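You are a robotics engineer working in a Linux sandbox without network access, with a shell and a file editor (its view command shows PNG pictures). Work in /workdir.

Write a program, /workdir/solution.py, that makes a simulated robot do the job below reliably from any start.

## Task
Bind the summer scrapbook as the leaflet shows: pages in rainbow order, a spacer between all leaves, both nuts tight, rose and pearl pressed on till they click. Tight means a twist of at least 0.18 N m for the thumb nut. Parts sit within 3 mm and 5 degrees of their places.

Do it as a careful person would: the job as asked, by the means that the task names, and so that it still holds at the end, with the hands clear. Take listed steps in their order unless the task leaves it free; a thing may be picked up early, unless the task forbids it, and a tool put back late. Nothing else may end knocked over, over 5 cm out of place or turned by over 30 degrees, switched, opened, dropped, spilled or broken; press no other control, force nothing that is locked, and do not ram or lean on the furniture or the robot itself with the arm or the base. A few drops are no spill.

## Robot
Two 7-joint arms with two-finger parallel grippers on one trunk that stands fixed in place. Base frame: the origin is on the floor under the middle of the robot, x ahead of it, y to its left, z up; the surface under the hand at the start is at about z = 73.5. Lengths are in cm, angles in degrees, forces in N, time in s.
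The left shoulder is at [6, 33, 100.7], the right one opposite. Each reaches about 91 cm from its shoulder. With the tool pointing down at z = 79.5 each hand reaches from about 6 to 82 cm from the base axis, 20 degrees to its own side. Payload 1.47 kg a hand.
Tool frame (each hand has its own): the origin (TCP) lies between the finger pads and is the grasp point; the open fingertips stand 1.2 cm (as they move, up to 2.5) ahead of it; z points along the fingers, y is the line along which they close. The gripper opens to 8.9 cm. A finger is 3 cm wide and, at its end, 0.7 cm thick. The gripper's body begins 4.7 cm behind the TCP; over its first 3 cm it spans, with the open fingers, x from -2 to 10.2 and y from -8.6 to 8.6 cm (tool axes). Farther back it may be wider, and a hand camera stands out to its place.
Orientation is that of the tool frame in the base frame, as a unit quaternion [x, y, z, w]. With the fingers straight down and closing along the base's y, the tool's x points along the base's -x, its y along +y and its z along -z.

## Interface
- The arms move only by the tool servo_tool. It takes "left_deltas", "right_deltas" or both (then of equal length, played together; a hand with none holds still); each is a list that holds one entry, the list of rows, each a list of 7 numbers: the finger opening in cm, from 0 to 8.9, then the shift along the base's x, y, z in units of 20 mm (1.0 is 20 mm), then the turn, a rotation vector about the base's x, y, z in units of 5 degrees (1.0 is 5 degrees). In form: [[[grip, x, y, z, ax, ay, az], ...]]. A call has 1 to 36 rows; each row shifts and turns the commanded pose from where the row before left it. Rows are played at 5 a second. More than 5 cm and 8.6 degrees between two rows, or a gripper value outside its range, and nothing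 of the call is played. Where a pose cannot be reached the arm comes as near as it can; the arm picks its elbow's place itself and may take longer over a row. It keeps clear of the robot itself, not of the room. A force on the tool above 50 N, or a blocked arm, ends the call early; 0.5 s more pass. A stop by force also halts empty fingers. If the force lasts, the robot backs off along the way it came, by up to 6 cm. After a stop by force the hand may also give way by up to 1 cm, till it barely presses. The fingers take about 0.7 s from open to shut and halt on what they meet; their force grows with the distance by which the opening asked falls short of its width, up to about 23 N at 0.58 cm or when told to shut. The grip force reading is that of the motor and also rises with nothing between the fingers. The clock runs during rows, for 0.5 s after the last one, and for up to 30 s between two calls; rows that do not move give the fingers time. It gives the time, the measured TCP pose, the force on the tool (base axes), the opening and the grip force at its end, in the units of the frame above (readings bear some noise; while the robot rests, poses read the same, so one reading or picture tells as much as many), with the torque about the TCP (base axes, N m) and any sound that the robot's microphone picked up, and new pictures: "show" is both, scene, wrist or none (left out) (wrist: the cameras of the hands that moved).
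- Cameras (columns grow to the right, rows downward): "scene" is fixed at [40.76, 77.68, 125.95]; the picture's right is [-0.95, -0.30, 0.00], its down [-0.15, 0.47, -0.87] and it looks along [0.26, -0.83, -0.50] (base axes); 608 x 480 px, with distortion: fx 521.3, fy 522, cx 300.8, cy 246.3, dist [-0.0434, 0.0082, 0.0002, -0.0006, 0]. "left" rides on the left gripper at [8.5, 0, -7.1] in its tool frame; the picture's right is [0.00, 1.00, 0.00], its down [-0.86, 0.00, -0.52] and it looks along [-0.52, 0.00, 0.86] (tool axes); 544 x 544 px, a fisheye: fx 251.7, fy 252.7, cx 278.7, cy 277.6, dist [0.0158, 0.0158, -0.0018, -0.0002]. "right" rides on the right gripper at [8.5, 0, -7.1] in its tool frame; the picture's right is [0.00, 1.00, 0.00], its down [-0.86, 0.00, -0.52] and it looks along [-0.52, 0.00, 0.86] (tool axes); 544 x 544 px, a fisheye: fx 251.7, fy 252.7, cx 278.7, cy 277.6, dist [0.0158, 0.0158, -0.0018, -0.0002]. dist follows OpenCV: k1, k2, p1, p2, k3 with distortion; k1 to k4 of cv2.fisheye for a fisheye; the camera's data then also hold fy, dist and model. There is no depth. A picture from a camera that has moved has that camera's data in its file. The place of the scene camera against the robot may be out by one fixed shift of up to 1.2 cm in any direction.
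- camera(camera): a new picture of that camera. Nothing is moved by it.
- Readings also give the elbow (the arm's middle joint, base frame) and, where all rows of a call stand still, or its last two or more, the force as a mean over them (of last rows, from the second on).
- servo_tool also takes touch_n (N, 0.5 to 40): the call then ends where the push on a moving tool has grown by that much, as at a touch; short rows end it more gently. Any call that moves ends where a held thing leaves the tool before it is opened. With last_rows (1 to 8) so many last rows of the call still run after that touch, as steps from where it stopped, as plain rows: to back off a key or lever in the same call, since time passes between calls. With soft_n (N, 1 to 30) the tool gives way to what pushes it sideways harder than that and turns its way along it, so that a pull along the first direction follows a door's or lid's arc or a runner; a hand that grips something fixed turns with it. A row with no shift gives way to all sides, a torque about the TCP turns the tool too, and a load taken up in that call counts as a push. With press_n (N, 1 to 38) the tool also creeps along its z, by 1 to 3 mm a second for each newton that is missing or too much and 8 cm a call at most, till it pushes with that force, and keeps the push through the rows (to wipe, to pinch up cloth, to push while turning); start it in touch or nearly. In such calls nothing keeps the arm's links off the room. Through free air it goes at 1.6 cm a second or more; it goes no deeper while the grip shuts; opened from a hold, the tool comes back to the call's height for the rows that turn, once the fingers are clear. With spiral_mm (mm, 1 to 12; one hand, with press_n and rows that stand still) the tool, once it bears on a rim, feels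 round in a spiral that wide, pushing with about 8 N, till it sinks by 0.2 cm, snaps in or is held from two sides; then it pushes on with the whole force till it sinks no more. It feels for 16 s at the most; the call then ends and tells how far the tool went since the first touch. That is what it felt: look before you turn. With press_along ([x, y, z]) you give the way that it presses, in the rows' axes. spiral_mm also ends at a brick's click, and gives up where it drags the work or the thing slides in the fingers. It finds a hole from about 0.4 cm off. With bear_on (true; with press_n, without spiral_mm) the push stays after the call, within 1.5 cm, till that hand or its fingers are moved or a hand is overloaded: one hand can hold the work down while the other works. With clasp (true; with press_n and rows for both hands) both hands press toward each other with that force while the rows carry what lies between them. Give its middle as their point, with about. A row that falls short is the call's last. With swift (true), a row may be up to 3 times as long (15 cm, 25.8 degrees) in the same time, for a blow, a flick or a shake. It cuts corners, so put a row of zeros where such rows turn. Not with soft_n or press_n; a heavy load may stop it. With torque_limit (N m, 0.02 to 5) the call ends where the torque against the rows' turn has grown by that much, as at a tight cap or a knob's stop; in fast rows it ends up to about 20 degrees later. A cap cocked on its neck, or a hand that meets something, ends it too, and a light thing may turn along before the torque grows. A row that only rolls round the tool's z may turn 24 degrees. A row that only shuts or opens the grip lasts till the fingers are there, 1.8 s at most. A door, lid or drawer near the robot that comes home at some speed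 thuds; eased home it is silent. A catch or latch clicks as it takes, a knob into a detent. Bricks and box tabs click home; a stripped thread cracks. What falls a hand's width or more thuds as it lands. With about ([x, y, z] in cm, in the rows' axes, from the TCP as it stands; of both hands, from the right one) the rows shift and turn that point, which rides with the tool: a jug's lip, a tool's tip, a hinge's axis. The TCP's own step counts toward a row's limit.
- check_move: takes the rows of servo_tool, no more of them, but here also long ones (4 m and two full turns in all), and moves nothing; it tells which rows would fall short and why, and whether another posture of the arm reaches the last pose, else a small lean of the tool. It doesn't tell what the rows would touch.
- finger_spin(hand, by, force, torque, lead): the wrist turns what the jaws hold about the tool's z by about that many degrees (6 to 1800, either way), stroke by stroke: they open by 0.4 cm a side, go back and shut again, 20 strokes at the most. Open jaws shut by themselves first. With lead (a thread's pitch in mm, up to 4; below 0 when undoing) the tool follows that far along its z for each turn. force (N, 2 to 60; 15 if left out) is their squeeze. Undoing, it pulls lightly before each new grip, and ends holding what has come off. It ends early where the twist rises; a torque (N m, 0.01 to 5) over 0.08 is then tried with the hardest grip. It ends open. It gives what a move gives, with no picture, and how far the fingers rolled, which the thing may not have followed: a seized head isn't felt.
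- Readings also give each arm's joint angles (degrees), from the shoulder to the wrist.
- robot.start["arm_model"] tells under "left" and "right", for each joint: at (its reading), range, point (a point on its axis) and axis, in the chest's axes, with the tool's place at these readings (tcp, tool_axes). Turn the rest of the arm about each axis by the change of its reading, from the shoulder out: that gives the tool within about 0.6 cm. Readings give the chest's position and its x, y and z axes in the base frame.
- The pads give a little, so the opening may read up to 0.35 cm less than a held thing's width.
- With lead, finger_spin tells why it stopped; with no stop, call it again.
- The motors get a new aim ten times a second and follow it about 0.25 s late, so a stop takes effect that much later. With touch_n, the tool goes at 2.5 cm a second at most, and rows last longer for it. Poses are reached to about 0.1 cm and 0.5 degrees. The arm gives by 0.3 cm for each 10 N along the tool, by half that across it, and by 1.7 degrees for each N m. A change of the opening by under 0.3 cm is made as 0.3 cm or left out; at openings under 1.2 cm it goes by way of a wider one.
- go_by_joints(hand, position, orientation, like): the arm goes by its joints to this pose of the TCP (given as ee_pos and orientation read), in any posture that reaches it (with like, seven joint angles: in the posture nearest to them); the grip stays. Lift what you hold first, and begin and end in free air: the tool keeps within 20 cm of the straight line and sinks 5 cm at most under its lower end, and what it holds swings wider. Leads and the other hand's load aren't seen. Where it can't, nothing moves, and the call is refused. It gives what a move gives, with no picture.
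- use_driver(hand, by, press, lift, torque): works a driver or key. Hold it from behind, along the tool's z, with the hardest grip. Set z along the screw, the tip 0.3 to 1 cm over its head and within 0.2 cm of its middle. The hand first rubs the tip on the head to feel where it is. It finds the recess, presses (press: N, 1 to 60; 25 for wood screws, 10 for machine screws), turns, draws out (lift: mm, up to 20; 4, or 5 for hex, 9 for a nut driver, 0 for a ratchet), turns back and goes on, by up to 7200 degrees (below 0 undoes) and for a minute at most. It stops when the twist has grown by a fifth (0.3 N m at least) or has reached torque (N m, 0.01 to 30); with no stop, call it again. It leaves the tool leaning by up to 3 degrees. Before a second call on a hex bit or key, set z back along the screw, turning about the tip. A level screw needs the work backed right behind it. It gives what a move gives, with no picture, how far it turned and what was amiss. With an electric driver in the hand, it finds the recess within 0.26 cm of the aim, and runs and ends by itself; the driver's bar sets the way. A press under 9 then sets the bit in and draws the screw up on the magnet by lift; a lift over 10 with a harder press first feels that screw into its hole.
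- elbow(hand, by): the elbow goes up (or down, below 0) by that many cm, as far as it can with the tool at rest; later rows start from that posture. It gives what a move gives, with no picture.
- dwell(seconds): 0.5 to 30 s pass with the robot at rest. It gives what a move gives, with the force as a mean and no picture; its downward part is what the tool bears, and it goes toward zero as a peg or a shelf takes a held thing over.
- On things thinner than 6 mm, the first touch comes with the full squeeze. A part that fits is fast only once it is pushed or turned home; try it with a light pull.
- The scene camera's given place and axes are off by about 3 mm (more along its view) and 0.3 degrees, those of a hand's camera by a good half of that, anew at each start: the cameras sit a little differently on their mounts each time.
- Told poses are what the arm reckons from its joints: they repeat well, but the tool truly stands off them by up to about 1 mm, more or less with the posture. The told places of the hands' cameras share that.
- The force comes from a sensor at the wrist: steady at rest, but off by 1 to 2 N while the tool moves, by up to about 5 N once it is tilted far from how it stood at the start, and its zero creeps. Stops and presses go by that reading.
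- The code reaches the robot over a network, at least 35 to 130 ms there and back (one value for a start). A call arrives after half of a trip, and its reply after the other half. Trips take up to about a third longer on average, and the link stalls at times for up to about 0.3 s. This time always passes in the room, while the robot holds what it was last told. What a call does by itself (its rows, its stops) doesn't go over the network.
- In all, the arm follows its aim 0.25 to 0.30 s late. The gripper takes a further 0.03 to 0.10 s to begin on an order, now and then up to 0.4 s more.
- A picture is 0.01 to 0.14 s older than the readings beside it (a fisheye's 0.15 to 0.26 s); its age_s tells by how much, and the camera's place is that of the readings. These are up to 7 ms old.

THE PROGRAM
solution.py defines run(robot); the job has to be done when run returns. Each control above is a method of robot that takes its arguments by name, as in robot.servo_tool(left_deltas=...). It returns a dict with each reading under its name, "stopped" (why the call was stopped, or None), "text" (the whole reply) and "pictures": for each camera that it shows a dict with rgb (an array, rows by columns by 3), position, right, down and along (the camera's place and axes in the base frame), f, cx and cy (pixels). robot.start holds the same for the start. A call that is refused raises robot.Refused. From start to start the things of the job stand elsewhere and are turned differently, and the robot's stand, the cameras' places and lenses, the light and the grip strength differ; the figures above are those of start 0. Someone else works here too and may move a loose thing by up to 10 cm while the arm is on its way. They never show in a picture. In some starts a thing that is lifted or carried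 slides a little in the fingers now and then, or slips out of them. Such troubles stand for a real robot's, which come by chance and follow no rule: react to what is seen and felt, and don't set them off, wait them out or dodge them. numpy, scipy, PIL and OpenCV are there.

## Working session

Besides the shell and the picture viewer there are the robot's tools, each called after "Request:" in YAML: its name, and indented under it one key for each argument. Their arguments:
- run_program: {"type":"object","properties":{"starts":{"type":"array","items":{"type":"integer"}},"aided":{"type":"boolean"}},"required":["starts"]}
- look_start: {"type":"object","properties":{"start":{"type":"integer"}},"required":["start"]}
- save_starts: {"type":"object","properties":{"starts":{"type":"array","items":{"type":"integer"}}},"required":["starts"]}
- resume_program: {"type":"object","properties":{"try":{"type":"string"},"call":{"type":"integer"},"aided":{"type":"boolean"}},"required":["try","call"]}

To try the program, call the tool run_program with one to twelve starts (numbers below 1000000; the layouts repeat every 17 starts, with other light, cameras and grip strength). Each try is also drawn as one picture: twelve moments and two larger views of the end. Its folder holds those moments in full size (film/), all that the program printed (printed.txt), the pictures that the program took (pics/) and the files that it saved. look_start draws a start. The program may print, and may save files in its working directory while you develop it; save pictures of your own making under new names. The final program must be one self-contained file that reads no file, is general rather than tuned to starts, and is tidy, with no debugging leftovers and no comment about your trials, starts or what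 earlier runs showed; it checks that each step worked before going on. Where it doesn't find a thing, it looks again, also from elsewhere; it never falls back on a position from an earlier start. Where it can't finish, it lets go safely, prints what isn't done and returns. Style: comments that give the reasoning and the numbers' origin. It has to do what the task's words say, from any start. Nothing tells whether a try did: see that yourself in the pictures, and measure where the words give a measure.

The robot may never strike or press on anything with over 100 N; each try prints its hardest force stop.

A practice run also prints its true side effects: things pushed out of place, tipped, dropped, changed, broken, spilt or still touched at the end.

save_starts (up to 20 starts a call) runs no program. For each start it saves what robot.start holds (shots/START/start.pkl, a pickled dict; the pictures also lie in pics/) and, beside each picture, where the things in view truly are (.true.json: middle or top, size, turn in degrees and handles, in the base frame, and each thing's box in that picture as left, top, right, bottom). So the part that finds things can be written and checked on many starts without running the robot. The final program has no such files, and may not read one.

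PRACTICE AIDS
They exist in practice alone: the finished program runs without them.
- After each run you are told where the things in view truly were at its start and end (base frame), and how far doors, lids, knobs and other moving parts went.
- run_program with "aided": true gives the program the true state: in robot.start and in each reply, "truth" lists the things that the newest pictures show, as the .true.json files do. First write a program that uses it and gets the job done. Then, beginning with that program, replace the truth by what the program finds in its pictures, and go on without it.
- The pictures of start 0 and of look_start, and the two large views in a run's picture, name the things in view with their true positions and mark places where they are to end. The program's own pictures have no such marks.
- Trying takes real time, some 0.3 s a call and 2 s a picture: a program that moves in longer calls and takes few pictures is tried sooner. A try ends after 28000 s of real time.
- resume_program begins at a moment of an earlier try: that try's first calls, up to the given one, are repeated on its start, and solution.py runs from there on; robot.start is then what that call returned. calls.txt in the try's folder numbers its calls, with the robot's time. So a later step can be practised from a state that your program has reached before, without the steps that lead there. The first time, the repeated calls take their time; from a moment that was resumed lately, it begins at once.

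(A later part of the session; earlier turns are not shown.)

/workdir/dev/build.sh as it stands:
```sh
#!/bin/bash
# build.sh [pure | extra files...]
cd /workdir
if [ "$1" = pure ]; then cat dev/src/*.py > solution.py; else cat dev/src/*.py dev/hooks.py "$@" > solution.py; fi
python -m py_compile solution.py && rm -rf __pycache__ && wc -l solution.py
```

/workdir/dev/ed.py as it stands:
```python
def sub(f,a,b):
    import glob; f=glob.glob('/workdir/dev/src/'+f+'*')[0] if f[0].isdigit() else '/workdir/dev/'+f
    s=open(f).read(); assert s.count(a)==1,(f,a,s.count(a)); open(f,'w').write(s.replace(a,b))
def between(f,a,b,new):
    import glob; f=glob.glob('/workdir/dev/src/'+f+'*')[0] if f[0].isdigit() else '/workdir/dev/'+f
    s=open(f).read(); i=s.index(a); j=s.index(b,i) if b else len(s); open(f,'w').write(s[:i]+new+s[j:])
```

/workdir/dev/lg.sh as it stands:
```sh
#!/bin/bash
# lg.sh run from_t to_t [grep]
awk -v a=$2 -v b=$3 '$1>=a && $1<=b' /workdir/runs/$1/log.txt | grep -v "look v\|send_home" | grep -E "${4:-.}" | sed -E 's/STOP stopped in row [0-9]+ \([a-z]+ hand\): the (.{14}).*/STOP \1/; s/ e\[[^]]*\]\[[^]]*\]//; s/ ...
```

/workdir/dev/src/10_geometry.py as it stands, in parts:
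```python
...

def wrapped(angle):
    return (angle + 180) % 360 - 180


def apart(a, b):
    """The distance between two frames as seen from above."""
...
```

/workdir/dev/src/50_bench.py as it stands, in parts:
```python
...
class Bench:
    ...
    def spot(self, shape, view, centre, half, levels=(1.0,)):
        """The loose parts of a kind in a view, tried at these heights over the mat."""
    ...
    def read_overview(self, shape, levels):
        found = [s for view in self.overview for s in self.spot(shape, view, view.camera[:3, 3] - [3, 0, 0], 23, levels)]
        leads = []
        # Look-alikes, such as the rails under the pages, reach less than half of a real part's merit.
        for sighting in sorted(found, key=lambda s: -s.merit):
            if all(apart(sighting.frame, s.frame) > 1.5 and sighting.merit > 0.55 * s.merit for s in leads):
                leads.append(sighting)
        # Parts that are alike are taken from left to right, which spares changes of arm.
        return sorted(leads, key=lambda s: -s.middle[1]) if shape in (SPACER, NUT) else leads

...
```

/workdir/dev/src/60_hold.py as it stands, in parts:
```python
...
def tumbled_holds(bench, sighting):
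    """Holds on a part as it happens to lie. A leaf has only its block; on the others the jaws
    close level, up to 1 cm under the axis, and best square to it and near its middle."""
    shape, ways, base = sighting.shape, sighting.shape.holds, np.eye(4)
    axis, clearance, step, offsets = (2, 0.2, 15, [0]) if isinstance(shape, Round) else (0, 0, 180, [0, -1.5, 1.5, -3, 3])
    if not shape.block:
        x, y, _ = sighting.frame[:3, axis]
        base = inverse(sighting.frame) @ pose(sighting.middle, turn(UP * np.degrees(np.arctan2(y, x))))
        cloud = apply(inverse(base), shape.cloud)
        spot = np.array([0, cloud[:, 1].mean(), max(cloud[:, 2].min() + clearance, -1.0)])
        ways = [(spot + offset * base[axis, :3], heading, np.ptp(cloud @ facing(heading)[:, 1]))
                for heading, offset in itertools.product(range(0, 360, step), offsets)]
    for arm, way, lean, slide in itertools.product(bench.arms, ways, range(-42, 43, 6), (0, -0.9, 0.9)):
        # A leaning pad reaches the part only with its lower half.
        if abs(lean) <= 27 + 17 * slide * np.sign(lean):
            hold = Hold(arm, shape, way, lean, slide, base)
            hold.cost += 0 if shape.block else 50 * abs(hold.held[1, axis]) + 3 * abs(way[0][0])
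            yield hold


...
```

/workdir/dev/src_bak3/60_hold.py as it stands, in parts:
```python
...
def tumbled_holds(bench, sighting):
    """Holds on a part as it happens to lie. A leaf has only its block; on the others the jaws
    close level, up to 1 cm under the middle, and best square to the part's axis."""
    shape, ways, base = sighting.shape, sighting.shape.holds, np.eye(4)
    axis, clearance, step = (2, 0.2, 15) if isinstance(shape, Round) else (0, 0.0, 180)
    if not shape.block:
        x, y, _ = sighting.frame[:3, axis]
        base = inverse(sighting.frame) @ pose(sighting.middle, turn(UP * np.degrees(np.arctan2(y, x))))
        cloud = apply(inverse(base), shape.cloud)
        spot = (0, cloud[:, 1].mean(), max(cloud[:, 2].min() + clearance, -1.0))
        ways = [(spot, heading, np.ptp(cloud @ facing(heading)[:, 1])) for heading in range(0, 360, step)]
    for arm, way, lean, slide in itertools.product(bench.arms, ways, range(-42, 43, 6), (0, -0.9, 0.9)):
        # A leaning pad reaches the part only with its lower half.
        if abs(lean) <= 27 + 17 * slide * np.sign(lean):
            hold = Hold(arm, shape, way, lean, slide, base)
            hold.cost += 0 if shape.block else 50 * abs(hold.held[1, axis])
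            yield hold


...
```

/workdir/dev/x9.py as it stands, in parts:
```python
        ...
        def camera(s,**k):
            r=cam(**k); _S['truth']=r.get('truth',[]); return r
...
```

```bash
cd /workdir/dev; python - <<'E'
from ed import *
sub('10','''def wrapped(angle):
    return (angle + 180) % 360 - 180


''','')
sub('50','''        found = [s for view in self.overview for s in self.spot(shape, view, view.camera[:3, 3] - [3, 0, 0], 23, levels)]
''','''        found = [s for view in self.overview
                 for s in self.spot(shape, view, view.camera[:3, 3] - [3, 0, 0], 23, levels)]
''')
sub('60','''    axis, clearance, step, offsets = (2, 0.2, 15, [0]) if isinstance(shape, Round) else (0, 0, 180, [0, -1.5, 1.5, -3, 3])
''','''    axis, clearance, step = (2, 0.2, 15) if isinstance(shape, Round) else (0, 0.0, 180)
    offsets = (0,) if isinstance(shape, Round) else (0, -1.5, 1.5, -3, 3)
''')
E
printf '\n\n' >> src/50_bench.py; tail -c 200 src/50_bench.py | cat -A | tail -4; ./build.sh; cp -r src src_bak4
```

```text
        backs = (self.inspect(self.nearest_arm(lead.middle), lead) for lead in self.all_leads(BACK))$
        self.book = levelled(first_found(backs, BACK).frame)$
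$
$
1797 solution.py
```

Request:
run_program:
  starts: [62,63,64,68,71,74,78,83,84,86,87,92]

```text
start 62: the program ran to its end; ended at 1429 s after 711 calls; force stops 0; side effects: none; picture: runs/041_start62/film.png
truly, at the start (base frame, cm): spacer strip middle [67.5, 24.1, 75.5], turned -90.0 degrees; scrapbook page middle [53.5, 18.6, 75.7], turned -90.0 degrees; spacer strip middle [67.5, 20.5, 75.5], turned -90.0 degrees; scrapbook page middle [53.5, -30.4, 75.7], turned -90.0 degrees; spacer strip middle [67.5, 16.9, 75.5], turned -90.0 degrees; scrapbook page middle [53.5, 2.6, 75.7], turned -90.0 degrees; spacer strip middle [67.5, 13.3, 75.5], turned -90.0 degrees; scrapbook page middle [53.5, -46.4, 75.7], turned -90.0 degrees; spacer strip middle [67.5, -43.9, 75.5], turned -90.0 degrees; scrapbook page middle [53.0, -13.9, 75.7], turned -90.0 degrees; spacer strip middle [67.5, -47.5, 75.5], turned -90.0 degrees; scrapbook page middle [66.3, 2.6, 75.7], turned -90.0 degrees; spacer strip middle [67.5, -51.1, 75.5], turned -90.0 degrees; scrapbook front cover middle [66.3, -30.0, 75.9], turned -90.0 degrees; binding bar middle [67.5, -40.3, 75.4], turned -90.0 degrees; thumb nut middle [76.5, 16.5, 75.1], turned -90.0 degrees
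truly, at the end (base frame, cm): spacer strip middle [66.3, -7.9, 75.1], turned -90.0 degrees; scrapbook page middle [66.2, -13.8, 75.8], turned -90.0 degrees; spacer strip middle [66.3, -7.9, 75.9], turned -90.0 degrees; scrapbook page middle [66.3, -13.8, 76.6], turned -90.0 degrees; spacer strip middle [66.3, -7.9, 76.6], turned -90.0 degrees; scrapbook page middle [66.3, -13.8, 77.4], turned -90.0 degrees; spacer strip middle [66.3, -7.9, 77.4], turned -90.0 degrees; scrapbook page middle [66.3, -13.8, 78.2], turned -90.0 degrees; spacer strip middle [66.3, -8.0, 78.2], turned -90.0 degrees; scrapbook page middle [66.3, -13.8, 79.0], turned -90.0 degrees; spacer strip middle [66.3, -8.0, 79.0], turned -90.0 degrees; scrapbook page middle [66.3, -13.8, 79.9], turned -90.0 degrees; spacer strip middle [66.3, -8.0, 79.7], turned -90.0 degrees; scrapbook front cover middle [66.3, -13.4, 80.9], turned -90.0 degrees; binding bar middle [66.3, -7.9, 80.6], turned -90.0 degrees; thumb nut middle [69.3, -7.9, 81.5], turned 175.0 degrees
1429 The scrapbook is bound.

start 63: the program ran to its end; ended at 950 s after 543 calls; force stops 0; side effects: none; picture: runs/041_start63/film.png
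truly, at the start (base frame, cm): spacer strip middle [67.5, 39.1, 75.5], turned -90.0 degrees; scrapbook page middle [53.5, 33.6, 75.7], turned -90.0 degrees; spacer strip middle [67.5, 35.5, 75.5], turned -90.0 degrees; scrapbook page middle [53.5, -15.4, 75.7], turned -90.0 degrees; spacer strip middle [67.5, 31.9, 75.5], turned -90.0 degrees; scrapbook page middle [53.5, 17.6, 75.7], turned -90.0 degrees; spacer strip middle [67.5, 28.3, 75.5], turned -90.0 degrees; scrapbook page middle [53.5, -31.4, 75.7], turned -90.0 degrees; spacer strip middle [67.5, -28.9, 75.5], turned -90.0 degrees; scrapbook page middle [53.0, 1.1, 75.7], turned -90.0 degrees; spacer strip middle [67.5, -32.5, 75.5], turned -90.0 degrees; scrapbook page middle [66.3, 17.6, 75.7], turned -90.0 degrees; spacer strip middle [67.5, -36.1, 75.5], turned -90.0 degrees; scrapbook front cover middle [66.3, -15.0, 75.9], turned -90.0 degrees; binding bar middle [67.5, -25.3, 75.4], turned -90.0 degrees; thumb nut middle [76.5, 31.5, 75.1], turned -90.0 degrees
truly, at the end (base frame, cm): spacer strip middle [66.3, 6.9, 75.1], turned -90.0 degrees; scrapbook page middle [66.3, 1.0, 75.8], turned -90.0 degrees; spacer strip middle [66.3, 6.9, 75.9], turned -90.0 degrees; scrapbook page middle [66.3, 1.0, 76.6], turned -90.0 degrees; spacer strip middle [66.3, 6.9, 76.7], turned -90.0 degrees; scrapbook page middle [66.3, 1.0, 77.4], turned -90.0 degrees; spacer strip middle [66.3, 7.0, 77.5], turned -91.0 degrees; scrapbook page middle [66.3, 1.0, 78.2], turned -90.0 degrees; spacer strip middle [66.3, 6.9, 78.3], turned -90.0 degrees; scrapbook page middle [66.3, 1.0, 79.0], turned -90.0 degrees; spacer strip middle [60.5, -6.5, 75.2], turned 179.0 degrees; scrapbook page middle [66.3, 1.0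, 79.8], turned -90.0 degrees; spacer strip middle [66.3, 7.0, 79.1], turned -90.0 degrees; scrapbook front cover middle [66.3, -15.0, 75.9], turned -90.0 degrees; binding bar middle [67.5, -25.3, 75.4], turned -90.0 degrees; thumb nut middle [76.5, 31.5, 75.1], turned -90.0 degrees
518 the right hand did not arrive: stopped in row 12 (right hand): the held thing left the tool; the commanded pose is now the measured one
944 no loose spacer is to be seen
950 Not done: put on the spacer, put on the front cover, put on the binding bar, put on the thumb nut, put on the thumb nut, tighten the thumb nut, tighten the thumb nut, put on the rose, press home the rose, put on the pearl, press home the pearl.

start 64: the program ran to its end; ended at 1846 s after 987 calls; force stops 0; side effects: none; picture: runs/041_start64/film.png
truly, at the start (base frame, cm): spacer strip middle [67.5, 39.1, 75.5], turned -90.0 degrees; scrapbook page middle [53.5, 33.6, 75.7], turned -90.0 degrees; spacer strip middle [67.5, 35.5, 75.5], turned -90.0 degrees; scrapbook page middle [53.5, -15.4, 75.7], turned -90.0 degrees; spacer strip middle [67.5, 31.9, 75.5], turned -90.0 degrees; scrapbook page middle [53.5, 17.6, 75.7], turned -90.0 degrees; spacer strip middle [67.5, 28.3, 75.5], turned -90.0 degrees; scrapbook page middle [53.5, -31.4, 75.7], turned -90.0 degrees; spacer strip middle [67.5, -28.9, 75.5], turned -90.0 degrees; scrapbook page middle [53.0, 1.1, 75.7], turned -90.0 degrees; spacer strip middle [67.5, -32.5, 75.5], turned -90.0 degrees; scrapbook page middle [66.3, 17.6, 75.7], turned -90.0 degrees; spacer strip middle [67.5, -36.1, 75.5], turned -90.0 degrees; scrapbook front cover middle [66.3, -15.0, 75.9], turned -90.0 degrees; binding bar middle [67.5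, -25.3, 75.4], turned -90.0 degrees; thumb nut middle [76.5, 31.5, 75.1], turned -90.0 degrees
truly, at the end (base frame, cm): scrapbook page middle [66.4, 1.1, 75.8], turned -90.0 degrees; scrapbook page middle [66.4, 1.1, 76.6], turned -90.0 degrees; scrapbook page middle [66.4, 1.1, 77.4], turned -90.0 degrees; scrapbook page middle [66.4, 1.2, 78.2], turned -90.0 degrees; scrapbook page middle [66.4, 1.2, 79.0], turned -90.0 degrees; scrapbook page middle [66.4, 1.2, 79.9], turned -90.0 degrees; scrapbook front cover middle [66.4, 1.6, 80.9], turned -90.0 degrees; binding bar middle [66.3, 7.1, 80.6], turned -90.0 degrees; thumb nut middle [69.3, 7.1, 81.5], turned 2.0 degrees; thumb nut middle [63.3, 7.1, 81.5], turned 99.0 degrees; rose stud middle [63.6, 2.1, 81.4], turned -36.0 degrees; pearl stud middle [63.6, -2.3, 81.6], turned 174.0 degrees; blue shorts middle [64.7, 63.4, 76.7], its own corners (two of the hem, then the upper outer ends) [[60.2, 64.8, 73.6], [61.5, 52.1, 73.6], [72.4, 51.6, 74.1], [74.8, 64.7, 73.8]], the middle of its top edge [67.3, 55.7, 73.6], 19% lying open
147 the left hand did not arrive: stopped in row 5 (left hand): the held thing left the tool; the commanded pose is now the measured one
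173 the left hand did not arrive: stopped in row 5 (left hand): the held thing left the tool; the commanded pose is now the measured one
377 the left hand did not arrive: stopped in row 7 (left hand): the held thing left the tool; the commanded pose is now the measured one
857 the left hand did not arrive: stopped in row 7 (left hand): the held thing left the tool; the commanded pose is now the measured one
1165 the left hand did not arrive: stopped in row 7 (left hand): the held thing left the tool; the commanded pose is now the measured one
1761 the right hand did not arrive: stopped in row 6 (right hand): the held thing left the tool; the commanded pose is now the measured one
1846 The scrapbook is bound.

start 68: the program ran to its end; ended at 1453 s after 694 calls; force stops 0; side effects: none; picture: runs/041_start68/film.png
truly, at the start (base frame, cm): spacer strip middle [67.5, 34.1, 75.5], turned -90.0 degrees; scrapbook page middle [53.5, 28.6, 75.7], turned -90.0 degrees; spacer strip middle [67.5, 30.5, 75.5], turned -90.0 degrees; scrapbook page middle [53.5, -20.4, 75.7], turned -90.0 degrees; spacer strip middle [67.5, 26.9, 75.5], turned -90.0 degrees; scrapbook page middle [53.5, 12.6, 75.7], turned -90.0 degrees; spacer strip middle [67.5, 23.3, 75.5], turned -90.0 degrees; scrapbook page middle [53.5, -36.4, 75.7], turned -90.0 degrees; spacer strip middle [67.5, -33.9, 75.5], turned -90.0 degrees; scrapbook page middle [53.0, -3.9, 75.7], turned -90.0 degrees; spacer strip middle [67.5, -37.5, 75.5], turned -90.0 degrees; scrapbook page middle [66.3, 12.6, 75.7], turned -90.0 degrees; spacer strip middle [67.5, -41.1, 75.5], turned -90.0 degrees; scrapbook front cover middle [71.4, -19.0, 75.8], turned 1.0 degrees; binding bar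 middle [67.5, -30.3, 75.4], turned -90.0 degrees; thumb nut middle [76.5, 26.5, 75.1], turned -90.0 degrees
truly, at the end (base frame, cm): spacer strip middle [66.3, 2.1, 75.1], turned -90.0 degrees; scrapbook page middle [66.4, -3.8, 75.8], turned -90.0 degrees; spacer strip middle [66.4, 2.1, 75.9], turned -90.0 degrees; scrapbook page middle [66.4, -3.8, 76.6], turned -90.0 degrees; spacer strip middle [66.3, 2.1, 76.7], turned -90.0 degrees; scrapbook page middle [66.4, -3.8, 77.4], turned -90.0 degrees; spacer strip middle [66.4, 2.1, 77.4], turned -90.0 degrees; scrapbook page middle [66.3, -3.8, 78.2], turned -90.0 degrees; spacer strip middle [66.3, 2.1, 78.2], turned -90.0 degrees; scrapbook page middle [66.3, -3.8, 79.1], turned -90.0 degrees; spacer strip middle [66.3, 2.0, 79.0], turned -90.0 degrees; scrapbook page middle [66.3, -3.8, 79.9], turned -90.0 degrees; spacer strip middle [66.3, 2.1, 79.7], turned -90.0 degrees; scrapbook front cover middle [66.3, -3.3, 80.9], turned -90.0 degrees; binding bar middle [66.3, 2.2, 80.6], turned -90.0 degrees; thumb nut middle [69.4, 2.1, 81.5], turned -7.0 degrees
1453 The scrapbook is bound.

start 71: the program ran to its end; ended at 1829 s after 930 calls; force stops 0; side effects: none; picture: runs/041_start71/film.png
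truly, at the start (base frame, cm): spacer strip middle [67.5, 29.1, 75.5], turned -90.0 degrees; scrapbook page middle [53.5, 23.6, 75.7], turned -90.0 degrees; spacer strip middle [67.5, 25.5, 75.5], turned -90.0 degrees; scrapbook page middle [53.5, -25.4, 75.7], turned -90.0 degrees; spacer strip middle [67.5, 21.9, 75.5], turned -90.0 degrees; scrapbook page middle [53.5, 7.6, 75.7], turned -90.0 degrees; spacer strip middle [67.5, 18.3, 75.5], turned -90.0 degrees; scrapbook page middle [53.5, -41.4, 75.7], turned -90.0 degrees; spacer strip middle [67.5, -38.9, 75.5], turned -90.0 degrees; scrapbook page middle [53.0, -8.9, 75.7], turned -90.0 degrees; spacer strip middle [67.5, -42.5, 75.5], turned -90.0 degrees; scrapbook page middle [66.3, 7.6, 75.7], turned -90.0 degrees; spacer strip middle [67.5, -46.1, 75.5], turned -90.0 degrees; scrapbook front cover middle [66.3, -25.0, 75.9], turned -90.0 degrees; binding bar middle [67.5, -35.3, 75.4], turned -90.0 degrees; thumb nut middle [76.5, 21.5, 75.1], turned -90.0 degrees
truly, at the end (base frame, cm): spacer strip middle [66.3, -2.9, 75.1], turned -90.0 degrees; scrapbook page middle [66.4, -8.8, 75.8], turned -90.0 degrees; spacer strip middle [66.3, -2.9, 75.9], turned -89.0 degrees; scrapbook page middle [66.3, -8.9, 76.6], turned -90.0 degrees; spacer strip middle [66.3, -3.0, 76.7], turned -90.0 degrees; scrapbook page middle [66.3, -8.9, 77.4], turned -90.0 degrees; spacer strip middle [66.3, -3.0, 77.4], turned -89.0 degrees; scrapbook page middle [66.3, -8.9, 78.2], turned -90.0 degrees; spacer strip middle [66.2, -3.0, 78.2], turned -90.0 degrees; scrapbook page middle [66.3, -8.9, 79.1], turned -90.0 degrees; spacer strip middle [66.2, -3.0, 79.0], turned -89.0 degrees; scrapbook page middle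 [66.3, -8.9, 79.9], turned -89.0 degrees; spacer strip middle [66.2, -3.0, 79.7], turned -90.0 degrees; scrapbook front cover middle [66.2, -8.4, 80.9], turned -90.0 degrees; binding bar middle [66.2, -2.9, 80.6], turned -90.0 degrees; thumb nut middle [69.3, -2.9, 81.5], turned -154.0 degrees
765 the thumb nut has moved
1390 the right hand did not arrive: stopped in row 14 (right hand): the held thing left the tool; the commanded pose is now the measured one
1815 no loose pearl is to be seen
1828 Not done: put on the pearl, press home the pearl.

start 74: the program ran to its end; ended at 1294 s after 668 calls; force stops 0; side effects: none; picture: runs/041_start74/film.png
truly, at the start (base frame, cm): spacer strip middle [67.5, 19.1, 75.5], turned -90.0 degrees; scrapbook page middle [53.5, 13.6, 75.7], turned -90.0 degrees; spacer strip middle [67.5, 15.5, 75.5], turned -90.0 degrees; scrapbook page middle [53.5, -35.4, 75.7], turned -90.0 degrees; spacer strip middle [67.5, 11.9, 75.5], turned -90.0 degrees; scrapbook page middle [53.5, -2.4, 75.7], turned -90.0 degrees; spacer strip middle [67.5, 8.3, 75.5], turned -90.0 degrees; scrapbook page middle [53.5, -51.4, 75.7], turned -90.0 degrees; spacer strip middle [67.5, -48.9, 75.5], turned -90.0 degrees; scrapbook page middle [53.0, -18.9, 75.7], turned -90.0 degrees; spacer strip middle [67.5, -52.5, 75.5], turned -90.0 degrees; scrapbook page middle [66.3, -2.4, 75.7], turned -90.0 degrees; spacer strip middle [67.5, -56.1, 75.5], turned -90.0 degrees; scrapbook front cover middle [66.3, -35.0, 75.9], turned -90.0 degrees; binding bar middle [67.5, -45.3, 75.4], turned -90.0 degrees; thumb nut middle [76.5, 11.5, 75.1], turned -90.0 degrees
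truly, at the end (base frame, cm): spacer strip middle [66.4, -13.1, 75.1], turned -90.0 degrees; scrapbook page middle [66.4, -19.0, 75.8], turned -90.0 degrees; spacer strip middle [66.4, -13.1, 75.9], turned -90.0 degrees; scrapbook page middle [66.4, -19.0, 76.6], turned -90.0 degrees; spacer strip middle [66.4, -13.0, 76.7], turned -89.0 degrees; scrapbook page middle [66.5, -18.9, 77.4], turned -89.0 degrees; spacer strip middle [66.4, -13.0, 77.5], turned -89.0 degrees; scrapbook page middle [66.5, -18.9, 78.2], turned -89.0 degrees; spacer strip middle [66.3, -13.0, 78.2], turned -89.0 degrees; scrapbook page middle [66.4, -18.9, 78.9], turned -89.0 degrees; spacer strip middle [66.3, -13.0, 79.0], turned -89.0 degrees; scrapbook page middle [66.4, -18.9, 79.7], turned -89.0 degrees; spacer strip middle [66.3, -13.0, 79.8], turned -89.0 degrees; scrapbook front cover middle [66.4, -18.6, 80.8], turned -89.0 degrees; binding bar middle [66.3, -13.1, 80.7], turned -89.0 degrees; thumb nut middle [69.4, -13.0, 82.1], turned -107.0 degrees
152 the right hand did not arrive: stopped in row 7 (right hand): the held thing left the tool; the commanded pose is now the measured one
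762 the left hand did not arrive: stopped in row 9 (left hand): the held thing left the tool; the commanded pose is now the measured one
808 something is in the way over the thumb nut
838 something is in the way over the thumb nut
868 the thumb nut has moved
894 something is in the way over the thumb nut
961 something is in the way over the thumb nut
995 the fingers do not get down beside the thumb nut
1064 something is in the way over the thumb nut
1096 the fingers do not get down beside the thumb nut
1171 the fingers missed the thumb nut
1220 something is in the way over the thumb nut
1290 something is in the way over the thumb nut
1290 the thumb nut could not be put in its place
1294 Not done: put on the thumb nut, tighten the thumb nut, tighten the thumb nut, put on the rose, press home the rose, put on the pearl, press home the pearl.

start 78: the program ran to its end; ended at 1492 s after 741 calls; force stops 0; side effects: none; picture: runs/041_start78/film.png
truly, at the start (base frame, cm): spacer strip middle [72.5, 29.1, 75.5], turned -90.0 degrees; scrapbook page middle [58.5, 23.6, 75.7], turned -90.0 degrees; spacer strip middle [72.5, 25.5, 75.5], turned -90.0 degrees; scrapbook page middle [58.5, -25.4, 75.7], turned -90.0 degrees; spacer strip middle [72.5, 21.9, 75.5], turned -90.0 degrees; scrapbook page middle [58.5, 7.6, 75.7], turned -90.0 degrees; spacer strip middle [72.5, 18.3, 75.5], turned -90.0 degrees; scrapbook page middle [58.5, -41.4, 75.7], turned -90.0 degrees; spacer strip middle [72.5, -38.9, 75.5], turned -90.0 degrees; scrapbook page middle [58.0, -8.9, 75.7], turned -90.0 degrees; spacer strip middle [72.5, -42.5, 75.5], turned -90.0 degrees; scrapbook page middle [71.3, 7.6, 75.7], turned -90.0 degrees; spacer strip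 middle [72.5, -46.1, 75.5], turned -90.0 degrees; scrapbook front cover middle [71.3, -25.0, 75.9], turned -90.0 degrees; binding bar middle [72.5, -35.3, 75.4], turned -90.0 degrees; thumb nut middle [83.4, 20.9, 75.1], turned 59.0 degrees
truly, at the end (base frame, cm): scrapbook page middle [71.4, -8.8, 75.8], turned -90.0 degrees; scrapbook page middle [71.4, -8.8, 76.6], turned -90.0 degrees; scrapbook page middle [71.4, -8.8, 77.4], turned -90.0 degrees; scrapbook page middle [71.4, -8.8, 78.2], turned -90.0 degrees; scrapbook page middle [71.4, -8.7, 79.0], turned -90.0 degrees; scrapbook page middle [71.4, -8.8, 79.9], turned -90.0 degrees; scrapbook front cover middle [71.4, -8.3, 80.9], turned -90.0 degrees; binding bar middle [71.3, -2.8, 80.6], turned -90.0 degrees; thumb nut middle [74.4, -2.9, 81.5], turned 3.0 degrees; thumb nut middle [68.4, -2.9, 81.5], turned -162.0 degrees; rose stud middle [68.6, -7.9, 81.4], turned 134.0 degrees; pearl stud middle [68.6, -12.3, 81.6], turned 142.0 degrees; blue shorts middle [69.7, 53.4, 76.7], its own corners (two of the hem, then the upper outer ends) [[65.2, 54.8, 73.6], [66.5, 42.1, 73.6], [77.4, 41.7, 74.1], [79.8, 54.7, 73.8]], the middle of its top edge [72.3, 45.7, 73.6], 19% lying open
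349 the right hand did not arrive: stopped in row 6 (right hand): the held thing left the tool; the commanded pose is now the measured one
1492 The scrapbook is bound.

start 83: the program ran to its end; ended at 1289 s after 660 calls; force stops 0; side effects: none; picture: runs/041_start83/film.png
truly, at the start (base frame, cm): spacer strip middle [67.5, 29.1, 75.5], turned -90.0 degrees; scrapbook page middle [53.5, 23.6, 75.7], turned -90.0 degrees; spacer strip middle [67.5, 25.5, 75.5], turned -90.0 degrees; scrapbook page middle [53.5, -25.4, 75.7], turned -90.0 degrees; spacer strip middle [67.5, 21.9, 75.5], turned -90.0 degrees; scrapbook page middle [53.5, 7.6, 75.7], turned -90.0 degrees; spacer strip middle [67.5, 18.3, 75.5], turned -90.0 degrees; scrapbook page middle [53.5, -41.4, 75.7], turned -90.0 degrees; spacer strip middle [67.5, -38.9, 75.5], turned -90.0 degrees; scrapbook page middle [53.0, -8.9, 75.7], turned -90.0 degrees; spacer strip middle [67.5, -42.5, 75.5], turned -90.0 degrees; scrapbook page middle [66.3, 7.6, 75.7], turned -90.0 degrees; spacer strip middle [67.5, -46.1, 75.5], turned -90.0 degrees; scrapbook front cover middle [66.3, -25.0, 75.9], turned -90.0 degrees; binding bar middle [67.5, -35.3, 75.4], turned -90.0 degrees; thumb nut middle [76.5, 21.5, 75.1], turned -90.0 degrees
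truly, at the end (base frame, cm): scrapbook page middle [66.4, -8.8, 75.8], turned -90.0 degrees; scrapbook page middle [66.4, -8.8, 76.6], turned -90.0 degrees; scrapbook page middle [66.4, -8.8, 77.4], turned -90.0 degrees; scrapbook page middle [66.4, -8.8, 78.2], turned -90.0 degrees; scrapbook page middle [66.3, -8.9, 79.0], turned -90.0 degrees; scrapbook page middle [66.3, -8.9, 79.8], turned -90.0 degrees; scrapbook front cover middle [66.4, -8.4, 80.9], turned -89.0 degrees; binding bar middle [66.4, -2.8, 80.8], turned -90.0 degrees; thumb nut middle [69.3, -2.9, 81.6], turned 2.0 degrees; thumb nut middle [63.3, -2.9, 81.9], turned -93.0 degrees; rose stud middle [63.6, -8.1, 81.5], turned 11.0 degrees; pearl stud middle [63.7, -12.4, 81.6], turned -174.0 degrees; blue shorts middle [64.7, 53.4, 76.7], its own corners (two of the hem, then the upper outer ends) [[60.2, 54.8, 73.6], [61.5, 42.1, 73.6], [72.4, 41.7, 74.1], [74.8, 54.7, 73.8]], the middle of its top edge [67.3, 45.7, 73.6], 19% lying open
1288 The scrapbook is bound.

start 84: the program ran to its end; ended at 1399 s after 689 calls; force stops 0; side effects: none; picture: runs/041_start84/film.png
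truly, at the start (base frame, cm): spacer strip middle [72.5, 29.1, 75.5], turned -90.0 degrees; scrapbook page middle [58.5, 23.6, 75.7], turned -90.0 degrees; spacer strip middle [72.5, 25.5, 75.5], turned -90.0 degrees; scrapbook page middle [58.5, -25.4, 75.7], turned -90.0 degrees; spacer strip middle [72.5, 21.9, 75.5], turned -90.0 degrees; scrapbook page middle [58.5, 7.6, 75.7], turned -90.0 degrees; spacer strip middle [72.5, 18.3, 75.5], turned -90.0 degrees; scrapbook page middle [58.5, -41.4, 75.7], turned -90.0 degrees; spacer strip middle [72.5, -38.9, 75.5], turned -90.0 degrees; scrapbook page middle [58.0, -8.9, 75.7], turned -90.0 degrees; spacer strip middle [72.5, -42.5, 75.5], turned -90.0 degrees; scrapbook page middle [71.3, 7.6, 75.7], turned -90.0 degrees; spacer strip middle [72.5, -46.1, 75.5], turned -90.0 degrees; scrapbook front cover middle [71.3, -25.0, 75.9], turned -90.0 degrees; binding bar middle [72.5, -35.3, 75.4], turned -90.0 degrees; thumb nut middle [81.5, 21.5, 75.1], turned -90.0 degrees
truly, at the end (base frame, cm): scrapbook page middle [71.4, -8.9, 75.8], turned -90.0 degrees; scrapbook page middle [71.4, -8.9, 76.6], turned -90.0 degrees; scrapbook page middle [71.4, -8.9, 77.4], turned -90.0 degrees; scrapbook page middle [71.4, -8.8, 78.2], turned -90.0 degrees; scrapbook page middle [71.4, -8.9, 79.0], turned -90.0 degrees; scrapbook page middle [71.4, -8.8, 79.9], turned -90.0 degrees; scrapbook front cover middle [71.4, -8.3, 80.9], turned -90.0 degrees; binding bar middle [71.3, -2.9, 80.6], turned -90.0 degrees; thumb nut middle [74.4, -2.9, 81.5], turned -148.0 degrees; thumb nut middle [68.4, -2.9, 81.5], turned -166.0 degrees; rose stud middle [68.6, -7.9, 81.4], turned 127.0 degrees; pearl stud middle [68.6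, -12.3, 81.6], turned 116.0 degrees; blue shorts middle [69.7, 53.4, 76.7], its own corners (two of the hem, then the upper outer ends) [[65.2, 54.8, 73.6], [66.5, 42.1, 73.6], [77.4, 41.7, 74.1], [79.8, 54.7, 73.8]], the middle of its top edge [72.3, 45.7, 73.6], 19% lying open
1399 The scrapbook is bound.

start 86: the program ran to its end; ended at 1568 s after 797 calls; force stops 0; side effects: none; picture: runs/041_start86/film.png
truly, at the start (base frame, cm): spacer strip middle [67.5, 39.1, 75.5], turned -90.0 degrees; scrapbook page middle [53.5, 33.6, 75.7], turned -90.0 degrees; spacer strip middle [67.5, 35.5, 75.5], turned -90.0 degrees; scrapbook page middle [53.5, -15.4, 75.7], turned -90.0 degrees; spacer strip middle [67.5, 31.9, 75.5], turned -90.0 degrees; scrapbook page middle [53.5, 17.6, 75.7], turned -90.0 degrees; spacer strip middle [67.5, 28.3, 75.5], turned -90.0 degrees; scrapbook page middle [53.5, -31.4, 75.7], turned -90.0 degrees; spacer strip middle [67.5, -28.9, 75.5], turned -90.0 degrees; scrapbook page middle [53.0, 1.1, 75.7], turned -90.0 degrees; spacer strip middle [67.5, -32.5, 75.5], turned -90.0 degrees; scrapbook page middle [66.3, 17.6, 75.7], turned -90.0 degrees; spacer strip middle [67.5, -36.1, 75.5], turned -90.0 degrees; scrapbook front cover middle [66.3, -15.0, 75.9], turned -90.0 degrees; binding bar middle [67.5, -25.3, 75.4], turned -90.0 degrees; thumb nut middle [75.2, 33.0, 75.1], turned 68.0 degrees
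truly, at the end (base frame, cm): spacer strip middle [66.3, 7.1, 75.1], turned -90.0 degrees; scrapbook page middle [66.4, 1.2, 75.8], turned -90.0 degrees; spacer strip middle [66.4, 7.1, 77.4], turned -90.0 degrees; scrapbook page middle [66.4, 1.2, 76.6], turned -90.0 degrees; spacer strip middle [66.4, 7.1, 76.7], turned -90.0 degrees; scrapbook page middle [66.4, 1.2, 77.4], turned -90.0 degrees; spacer strip middle [66.4, 7.1, 75.9], turned -90.0 degrees; scrapbook page middle [66.4, 1.2, 78.2], turned -90.0 degrees; spacer strip middle [66.3, 7.0, 78.2], turned -90.0 degrees; scrapbook page middle [66.3, 1.2, 79.0], turned -90.0 degrees; spacer strip middle [66.3, 7.0, 79.0], turned -90.0 degrees; scrapbook page middle [66.4, 1.2, 79.9], turned -90.0 degrees; spacer strip middle [66.3, 7.0, 79.7], turned -90.0 degrees; scrapbook front cover middle [66.4, 1.7, 80.9], turned -90.0 degrees; binding bar middle [66.3, 7.1, 80.6], turned -90.0 degrees; thumb nut middle [69.3, 7.1, 81.5], turned 70.0 degrees
196 the left hand did not arrive: stopped in row 5 (left hand): the held thing left the tool; the commanded pose is now the measured one
860 the left hand did not arrive: stopped in row 6 (left hand): the held thing left the tool; the commanded pose is now the measured one
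1568 The scrapbook is bound.

start 87: the program ran to its end; ended at 1422 s after 713 calls; force stops 0; side effects: none; picture: runs/041_start87/film.png
truly, at the start (base frame, cm): spacer strip middle [67.5, 29.1, 75.5], turned -90.0 degrees; scrapbook page middle [53.5, 23.6, 75.7], turned -90.0 degrees; spacer strip middle [67.5, 25.5, 75.5], turned -90.0 degrees; scrapbook page middle [53.5, -25.4, 75.7], turned -90.0 degrees; spacer strip middle [67.5, 21.9, 75.5], turned -90.0 degrees; scrapbook page middle [53.5, 7.6, 75.7], turned -90.0 degrees; spacer strip middle [67.5, 18.3, 75.5], turned -90.0 degrees; scrapbook page middle [53.5, -41.4, 75.7], turned -90.0 degrees; spacer strip middle [67.5, -38.9, 75.5], turned -90.0 degrees; scrapbook page middle [53.0, -8.9, 75.7], turned -90.0 degrees; spacer strip middle [67.5, -42.5, 75.5], turned -90.0 degrees; scrapbook page middle [66.3, 7.6, 75.7], turned -90.0 degrees; spacer strip middle [67.5, -46.1, 75.5], turned -90.0 degrees; scrapbook front cover middle [71.2, -28.9, 75.8], turned -3.0 degrees; binding bar middle [67.5, -35.3, 75.4], turned -90.0 degrees; thumb nut middle [76.5, 21.5, 75.1], turned -90.0 degrees
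truly, at the end (base frame, cm): scrapbook page middle [66.4, -8.8, 75.8], turned -90.0 degrees; scrapbook page middle [66.4, -8.8, 76.6], turned -90.0 degrees; scrapbook page middle [66.4, -8.8, 77.4], turned -90.0 degrees; scrapbook page middle [66.4, -8.8, 78.2], turned -90.0 degrees; scrapbook page middle [66.4, -8.8, 79.0], turned -90.0 degrees; scrapbook page middle [66.3, -8.8, 79.9], turned -90.0 degrees; scrapbook front cover middle [66.3, -8.4, 80.9], turned -90.0 degrees; binding bar middle [66.3, -2.9, 80.6], turned -91.0 degrees; thumb nut middle [69.4, -2.9, 81.5], turned -152.0 degrees; thumb nut middle [63.4, -2.9, 81.5], turned -57.0 degrees; rose stud middle [63.5, -8.0, 81.4], turned -20.0 degrees; pearl stud middle [63.6, -12.4, 81.6], turned 101.0 degrees; blue shorts middle [64.7, 53.4, 76.7], its own corners (two of the hem, then the upper outer ends) [[60.2, 54.8, 73.6], [61.5, 42.1, 73.6], [72.4, 41.7, 74.1], [74.8, 54.7, 73.8]], the middle of its top edge [67.3, 45.7, 73.6], 19% lying open
1422 The scrapbook is bound.

start 92: the program ran to its end; ended at 1346 s after 689 calls; force stops 0; side effects: none; picture: runs/041_start92/film.png
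truly, at the start (base frame, cm): spacer strip middle [67.5, 24.1, 75.5], turned -90.0 degrees; scrapbook page middle [53.5, 18.6, 75.7], turned -90.0 degrees; spacer strip middle [67.5, 20.5, 75.5], turned -90.0 degrees; scrapbook page middle [53.5, -30.4, 75.7], turned -90.0 degrees; spacer strip middle [67.5, 16.9, 75.5], turned -90.0 degrees; scrapbook page middle [53.5, 2.6, 75.7], turned -90.0 degrees; spacer strip middle [67.5, 13.3, 75.5], turned -90.0 degrees; scrapbook page middle [53.5, -46.4, 75.7], turned -90.0 degrees; spacer strip middle [67.5, -43.9, 75.5], turned -90.0 degrees; scrapbook page middle [53.0, -13.9, 75.7], turned -90.0 degrees; spacer strip middle [67.5, -47.5, 75.5], turned -90.0 degrees; scrapbook page middle [66.3, 2.6, 75.7], turned -90.0 degrees; spacer strip middle [67.5, -51.1, 75.5], turned -90.0 degrees; scrapbook front cover middle [66.3, -30.0, 75.9], turned -90.0 degrees; binding bar middle [67.5, -40.3, 75.4], turned -90.0 degrees; thumb nut middle [76.5, 16.5, 75.1], turned -90.0 degrees
truly, at the end (base frame, cm): spacer strip middle [66.3, -8.0, 75.1], turned -89.0 degrees; scrapbook page middle [66.4, -13.9, 75.8], turned -90.0 degrees; spacer strip middle [66.3, -8.0, 75.9], turned -90.0 degrees; scrapbook page middle [66.3, -13.8, 76.6], turned -90.0 degrees; spacer strip middle [66.3, -7.9, 76.6], turned -90.0 degrees; scrapbook page middle [66.4, -13.8, 77.4], turned -90.0 degrees; spacer strip middle [66.3, -8.0, 77.4], turned -90.0 degrees; scrapbook page middle [66.3, -13.9, 78.2], turned -90.0 degrees; spacer strip middle [66.3, -8.0, 78.2], turned -90.0 degrees; scrapbook page middle [66.3, -13.9, 79.0], turned -90.0 degrees; spacer strip middle [66.2, -8.0, 79.0], turned -90.0 degrees; scrapbook page middle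 [66.3, -13.9, 79.9], turned -90.0 degrees; spacer strip middle [66.3, -8.0, 79.7], turned -90.0 degrees; scrapbook front cover middle [66.3, -13.4, 80.9], turned -90.0 degrees; binding bar middle [66.2, -8.0, 80.6], turned -90.0 degrees; thumb nut middle [69.3, -8.0, 81.5], turned -158.0 degrees
1346 The scrapbook is bound.
```

```bash
cd /workdir/dev; grep "=====" ../runs/041_start83/log.txt | tail -8; T=$(grep "===== 17" ../runs/041_start83/log.txt | awk '{print $1}'); T2=$(grep "===== 19" ../runs/041_start83/log.txt | awk '{print $1}'); W=170 ./lg.sh 041_start83 $T $T2 "sweep.*gap 2\.[0-9]* |=====|straddle|RELEASE" | sed -E 's/command<//; s/rv\[[^]]*\]//'
```

```text
 733.2 ===== 15 put_on thumb nut
 778.8 ===== 16 put_on thumb nut
 821.2 ===== 17 tighten thumb nut
1035.3 ===== 18 tighten thumb nut
1129.0 ===== 19 put_on rose
1210.1 ===== 20 press_home rose
1226.1 ===== 21 put_on pearl
1268.3 ===== 22 press_home pearl
 821.2 ===== 17 tighten thumb nut
 833.3 fit220 thumb nut straddle_nut<tighten [108, 109] [69.31 -2.9 81.53]  yaw 25.4 d [0.03 0.08 -0.03] [0. -0. 0.] sup 0.88 weak 0.86 vis 1.00 paint 0.81 0.20
 841.0 #437 R sweep [69.31 -2.9 84.19]  yaw -26.6 F [0.5, 0.5, 0.8] Tz -0.01 gap 2.49 21.1 
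 850.1 #441 R sweep [69.31 -2.91 84.21]  yaw -26.8 F [0.3, 0.4, 0.9] Tz 0.02 gap 2.55 24.6 
 859.7 #445 R sweep [69.3 -2.91 84.13]  yaw -26.9 F [0.0, 0.2, 0.7] Tz 0.0 gap 2.49 21.8 
 869.0 #449 R sweep [69.32 -2.91 84.16]  yaw -26.9 F [0.1, 0.0, 0.2] Tz -0.01 gap 2.55 24.3 
 878.4 #453 R sweep [69.29 -2.89 84.12]  yaw -26.5 F [0.0, -0.1, 0.6] Tz 0.0 gap 2.49 21.7 
 887.5 #457 R sweep [69.26 -2.88 84.08]  yaw -26.7 F [0.5, 0.4, 0.7] Tz 0.0 gap 2.55 24.4 
 897.6 #461 R sweep [69.35 -2.92 84.04]  yaw -26.5 F [0.1, 0.0, 0.4] Tz 0.02 gap 2.49 21.7 
 906.7 #465 R sweep [69.28 -2.87 84. ]  yaw -26.6 F [0.2, 0.6, 0.3] Tz -0.03 gap 2.55 22.0 
 915.9 #469 R sweep [69.33 -2.92 84.03]  yaw -26.5 F [0.6, 0.2, 0.5] Tz -0.01 gap 2.53 22.2 
 925.0 #473 R sweep [69.34 -2.93 83.99]  yaw -26.7 F [-0.2, -0.1, 0.5] Tz -0.03 gap 2.55 22.2 
 934.7 #477 R sweep [69.31 -2.93 83.9 ]  yaw -26.7 F [-0.4, 0.6, 0.5] Tz -0.02 gap 2.53 21.6 
 944.5 #481 R sweep [69.34 -2.93 83.96]  yaw -26.9 F [0.2, -0.3, 0.8] Tz -0.02 gap 2.53 22.3 
 953.8 #485 R sweep [69.34 -2.92 83.86]  yaw -26.7 F [0.0, 0.1, 1.0] Tz 0.02 gap 2.53 22.0 
 963.2 #489 R sweep [69.3 -2.9 83.86]  yaw -26.7 F [0.4, -0.1, 0.4] Tz -0.02 gap 2.53 22.3 
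 972.6 #493 R sweep [69.3 -2.89 83.86]  yaw -26.8 F [0.1, 0.3, 0.3] Tz -0.02 gap 2.55 22.0 
 981.9 #497 R sweep [69.29 -2.89 83.82]  yaw -26.7 F [-2.2, 1.5, 0.8] Tz -0.03 gap 2.49 21.9 
 991.2 #501 R sweep [69.29 -2.89 83.8 ]  yaw -26.5 F [-0.1, -0.3, 0.8] Tz -0.03 gap 2.55 24.6 
1000.6 #505 R sweep [69.24 -2.88 83.74]  yaw -26.5 F [0.0, -0.1, 0.4] Tz 0.0 gap 2.49 21.8 
1010.2 #509 R sweep [69.32 -2.93 83.71]  yaw -26.3 F [0.1, -0.7, 0.1] Tz 0.08 gap 2.55 24.7 
1019.5 #513 R sweep [69.27 -2.95 83.73]  yaw 25.4 F [0.3, -0.1, 0.3] Tz -0.02 gap 2.49 22.3 STOP torque grew by
1026.7 #517 R sweep [69.28 -2.89 83.68]  yaw 52.0 F [-0.2, 0.2, 0.4] Tz -0.05 gap 2.49 20.5 STOP torque grew by
1032.7 #521 R sweep [69.26 -2.92 83.64]  yaw 46.7 F [-0.1, 0.8, 0.4] Tz -0.05 gap 2.49 21.3 STOP torque grew by
1032.7 RELEASE thumb nut [-0.02 -0.01 -0.06 0.11 0.03 21.28] [-0.1 0.8 0.4]
1035.3 ===== 18 tighten thumb nut
1040.0 fit221 thumb nut straddle_nut<tighten [110, 111] [63.22 -2.89 81.57]  yaw 27.7 d [-0.06 0.04 0.02] [0. -0. -0.] sup 0.79 weak 0.76 vis 1.00 paint 0.80 0.
1047.6 #530 R sweep [63.27 -2.92 84.32]  yaw -24.4 F [2.3, -1.3, 0.5] Tz 0.02 gap 2.49 21.4 
1057.0 #534 R sweep [63.28 -2.91 84.25]  yaw -24.1 F [-0.3, 0.3, 0.4] Tz 0.02 gap 2.55 24.7 
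1066.8 #538 R sweep [63.27 -2.9 84.28]  yaw -24.5 F [-0.1, 0.4, 0.5] Tz -0.02 gap 2.49 22.0 
1076.1 #542 R sweep [63.27 -2.91 84.2 ]  yaw -24.5 F [-0.3, 0.1, 0.0] Tz -0.01 gap 2.55 24.6 
1085.7 #546 R sweep [63.32 -2.91 84.2 ]  yaw -24.6 F [1.5, -0.4, 0.4] Tz -0.02 gap 2.49 22.0 
1095.1 #550 R sweep [63.33 -2.89 84.14]  yaw -24.5 F [-0.1, 0.1, 0.5] Tz -0.02 gap 2.55 24.8 
1104.4 #554 R sweep [63.35 -2.9 84.07]  yaw -24.4 F [-0.3, 0.0, 0.3] Tz 0.0 gap 2.49 22.3 
1114.8 #558 R sweep [63.35 -2.91 84.06]  yaw -18.5 F [-0.1, 0.2, -0.1] Tz -0.04 gap 2.49 20.7 STOP torque grew by
1121.7 #562 R sweep [63.31 -2.86 84.13]  yaw 70.3 F [-0.7, -0.2, 0.5] Tz -0.02 gap 2.49 21.9 STOP torque grew by
1126.4 #566 R sweep [63.31 -2.83 84.08]  yaw 69.6 F [-0.7, -0.3, 0.2] Tz -0.02 gap 2.49 21.3 STOP torque grew by
1126.4 RELEASE thumb nut [0.04 0.07 -0.01 0.03 -0.11 41.92] [-0.7 -0.3 0.2]
1129.0 ===== 19 put_on rose
```

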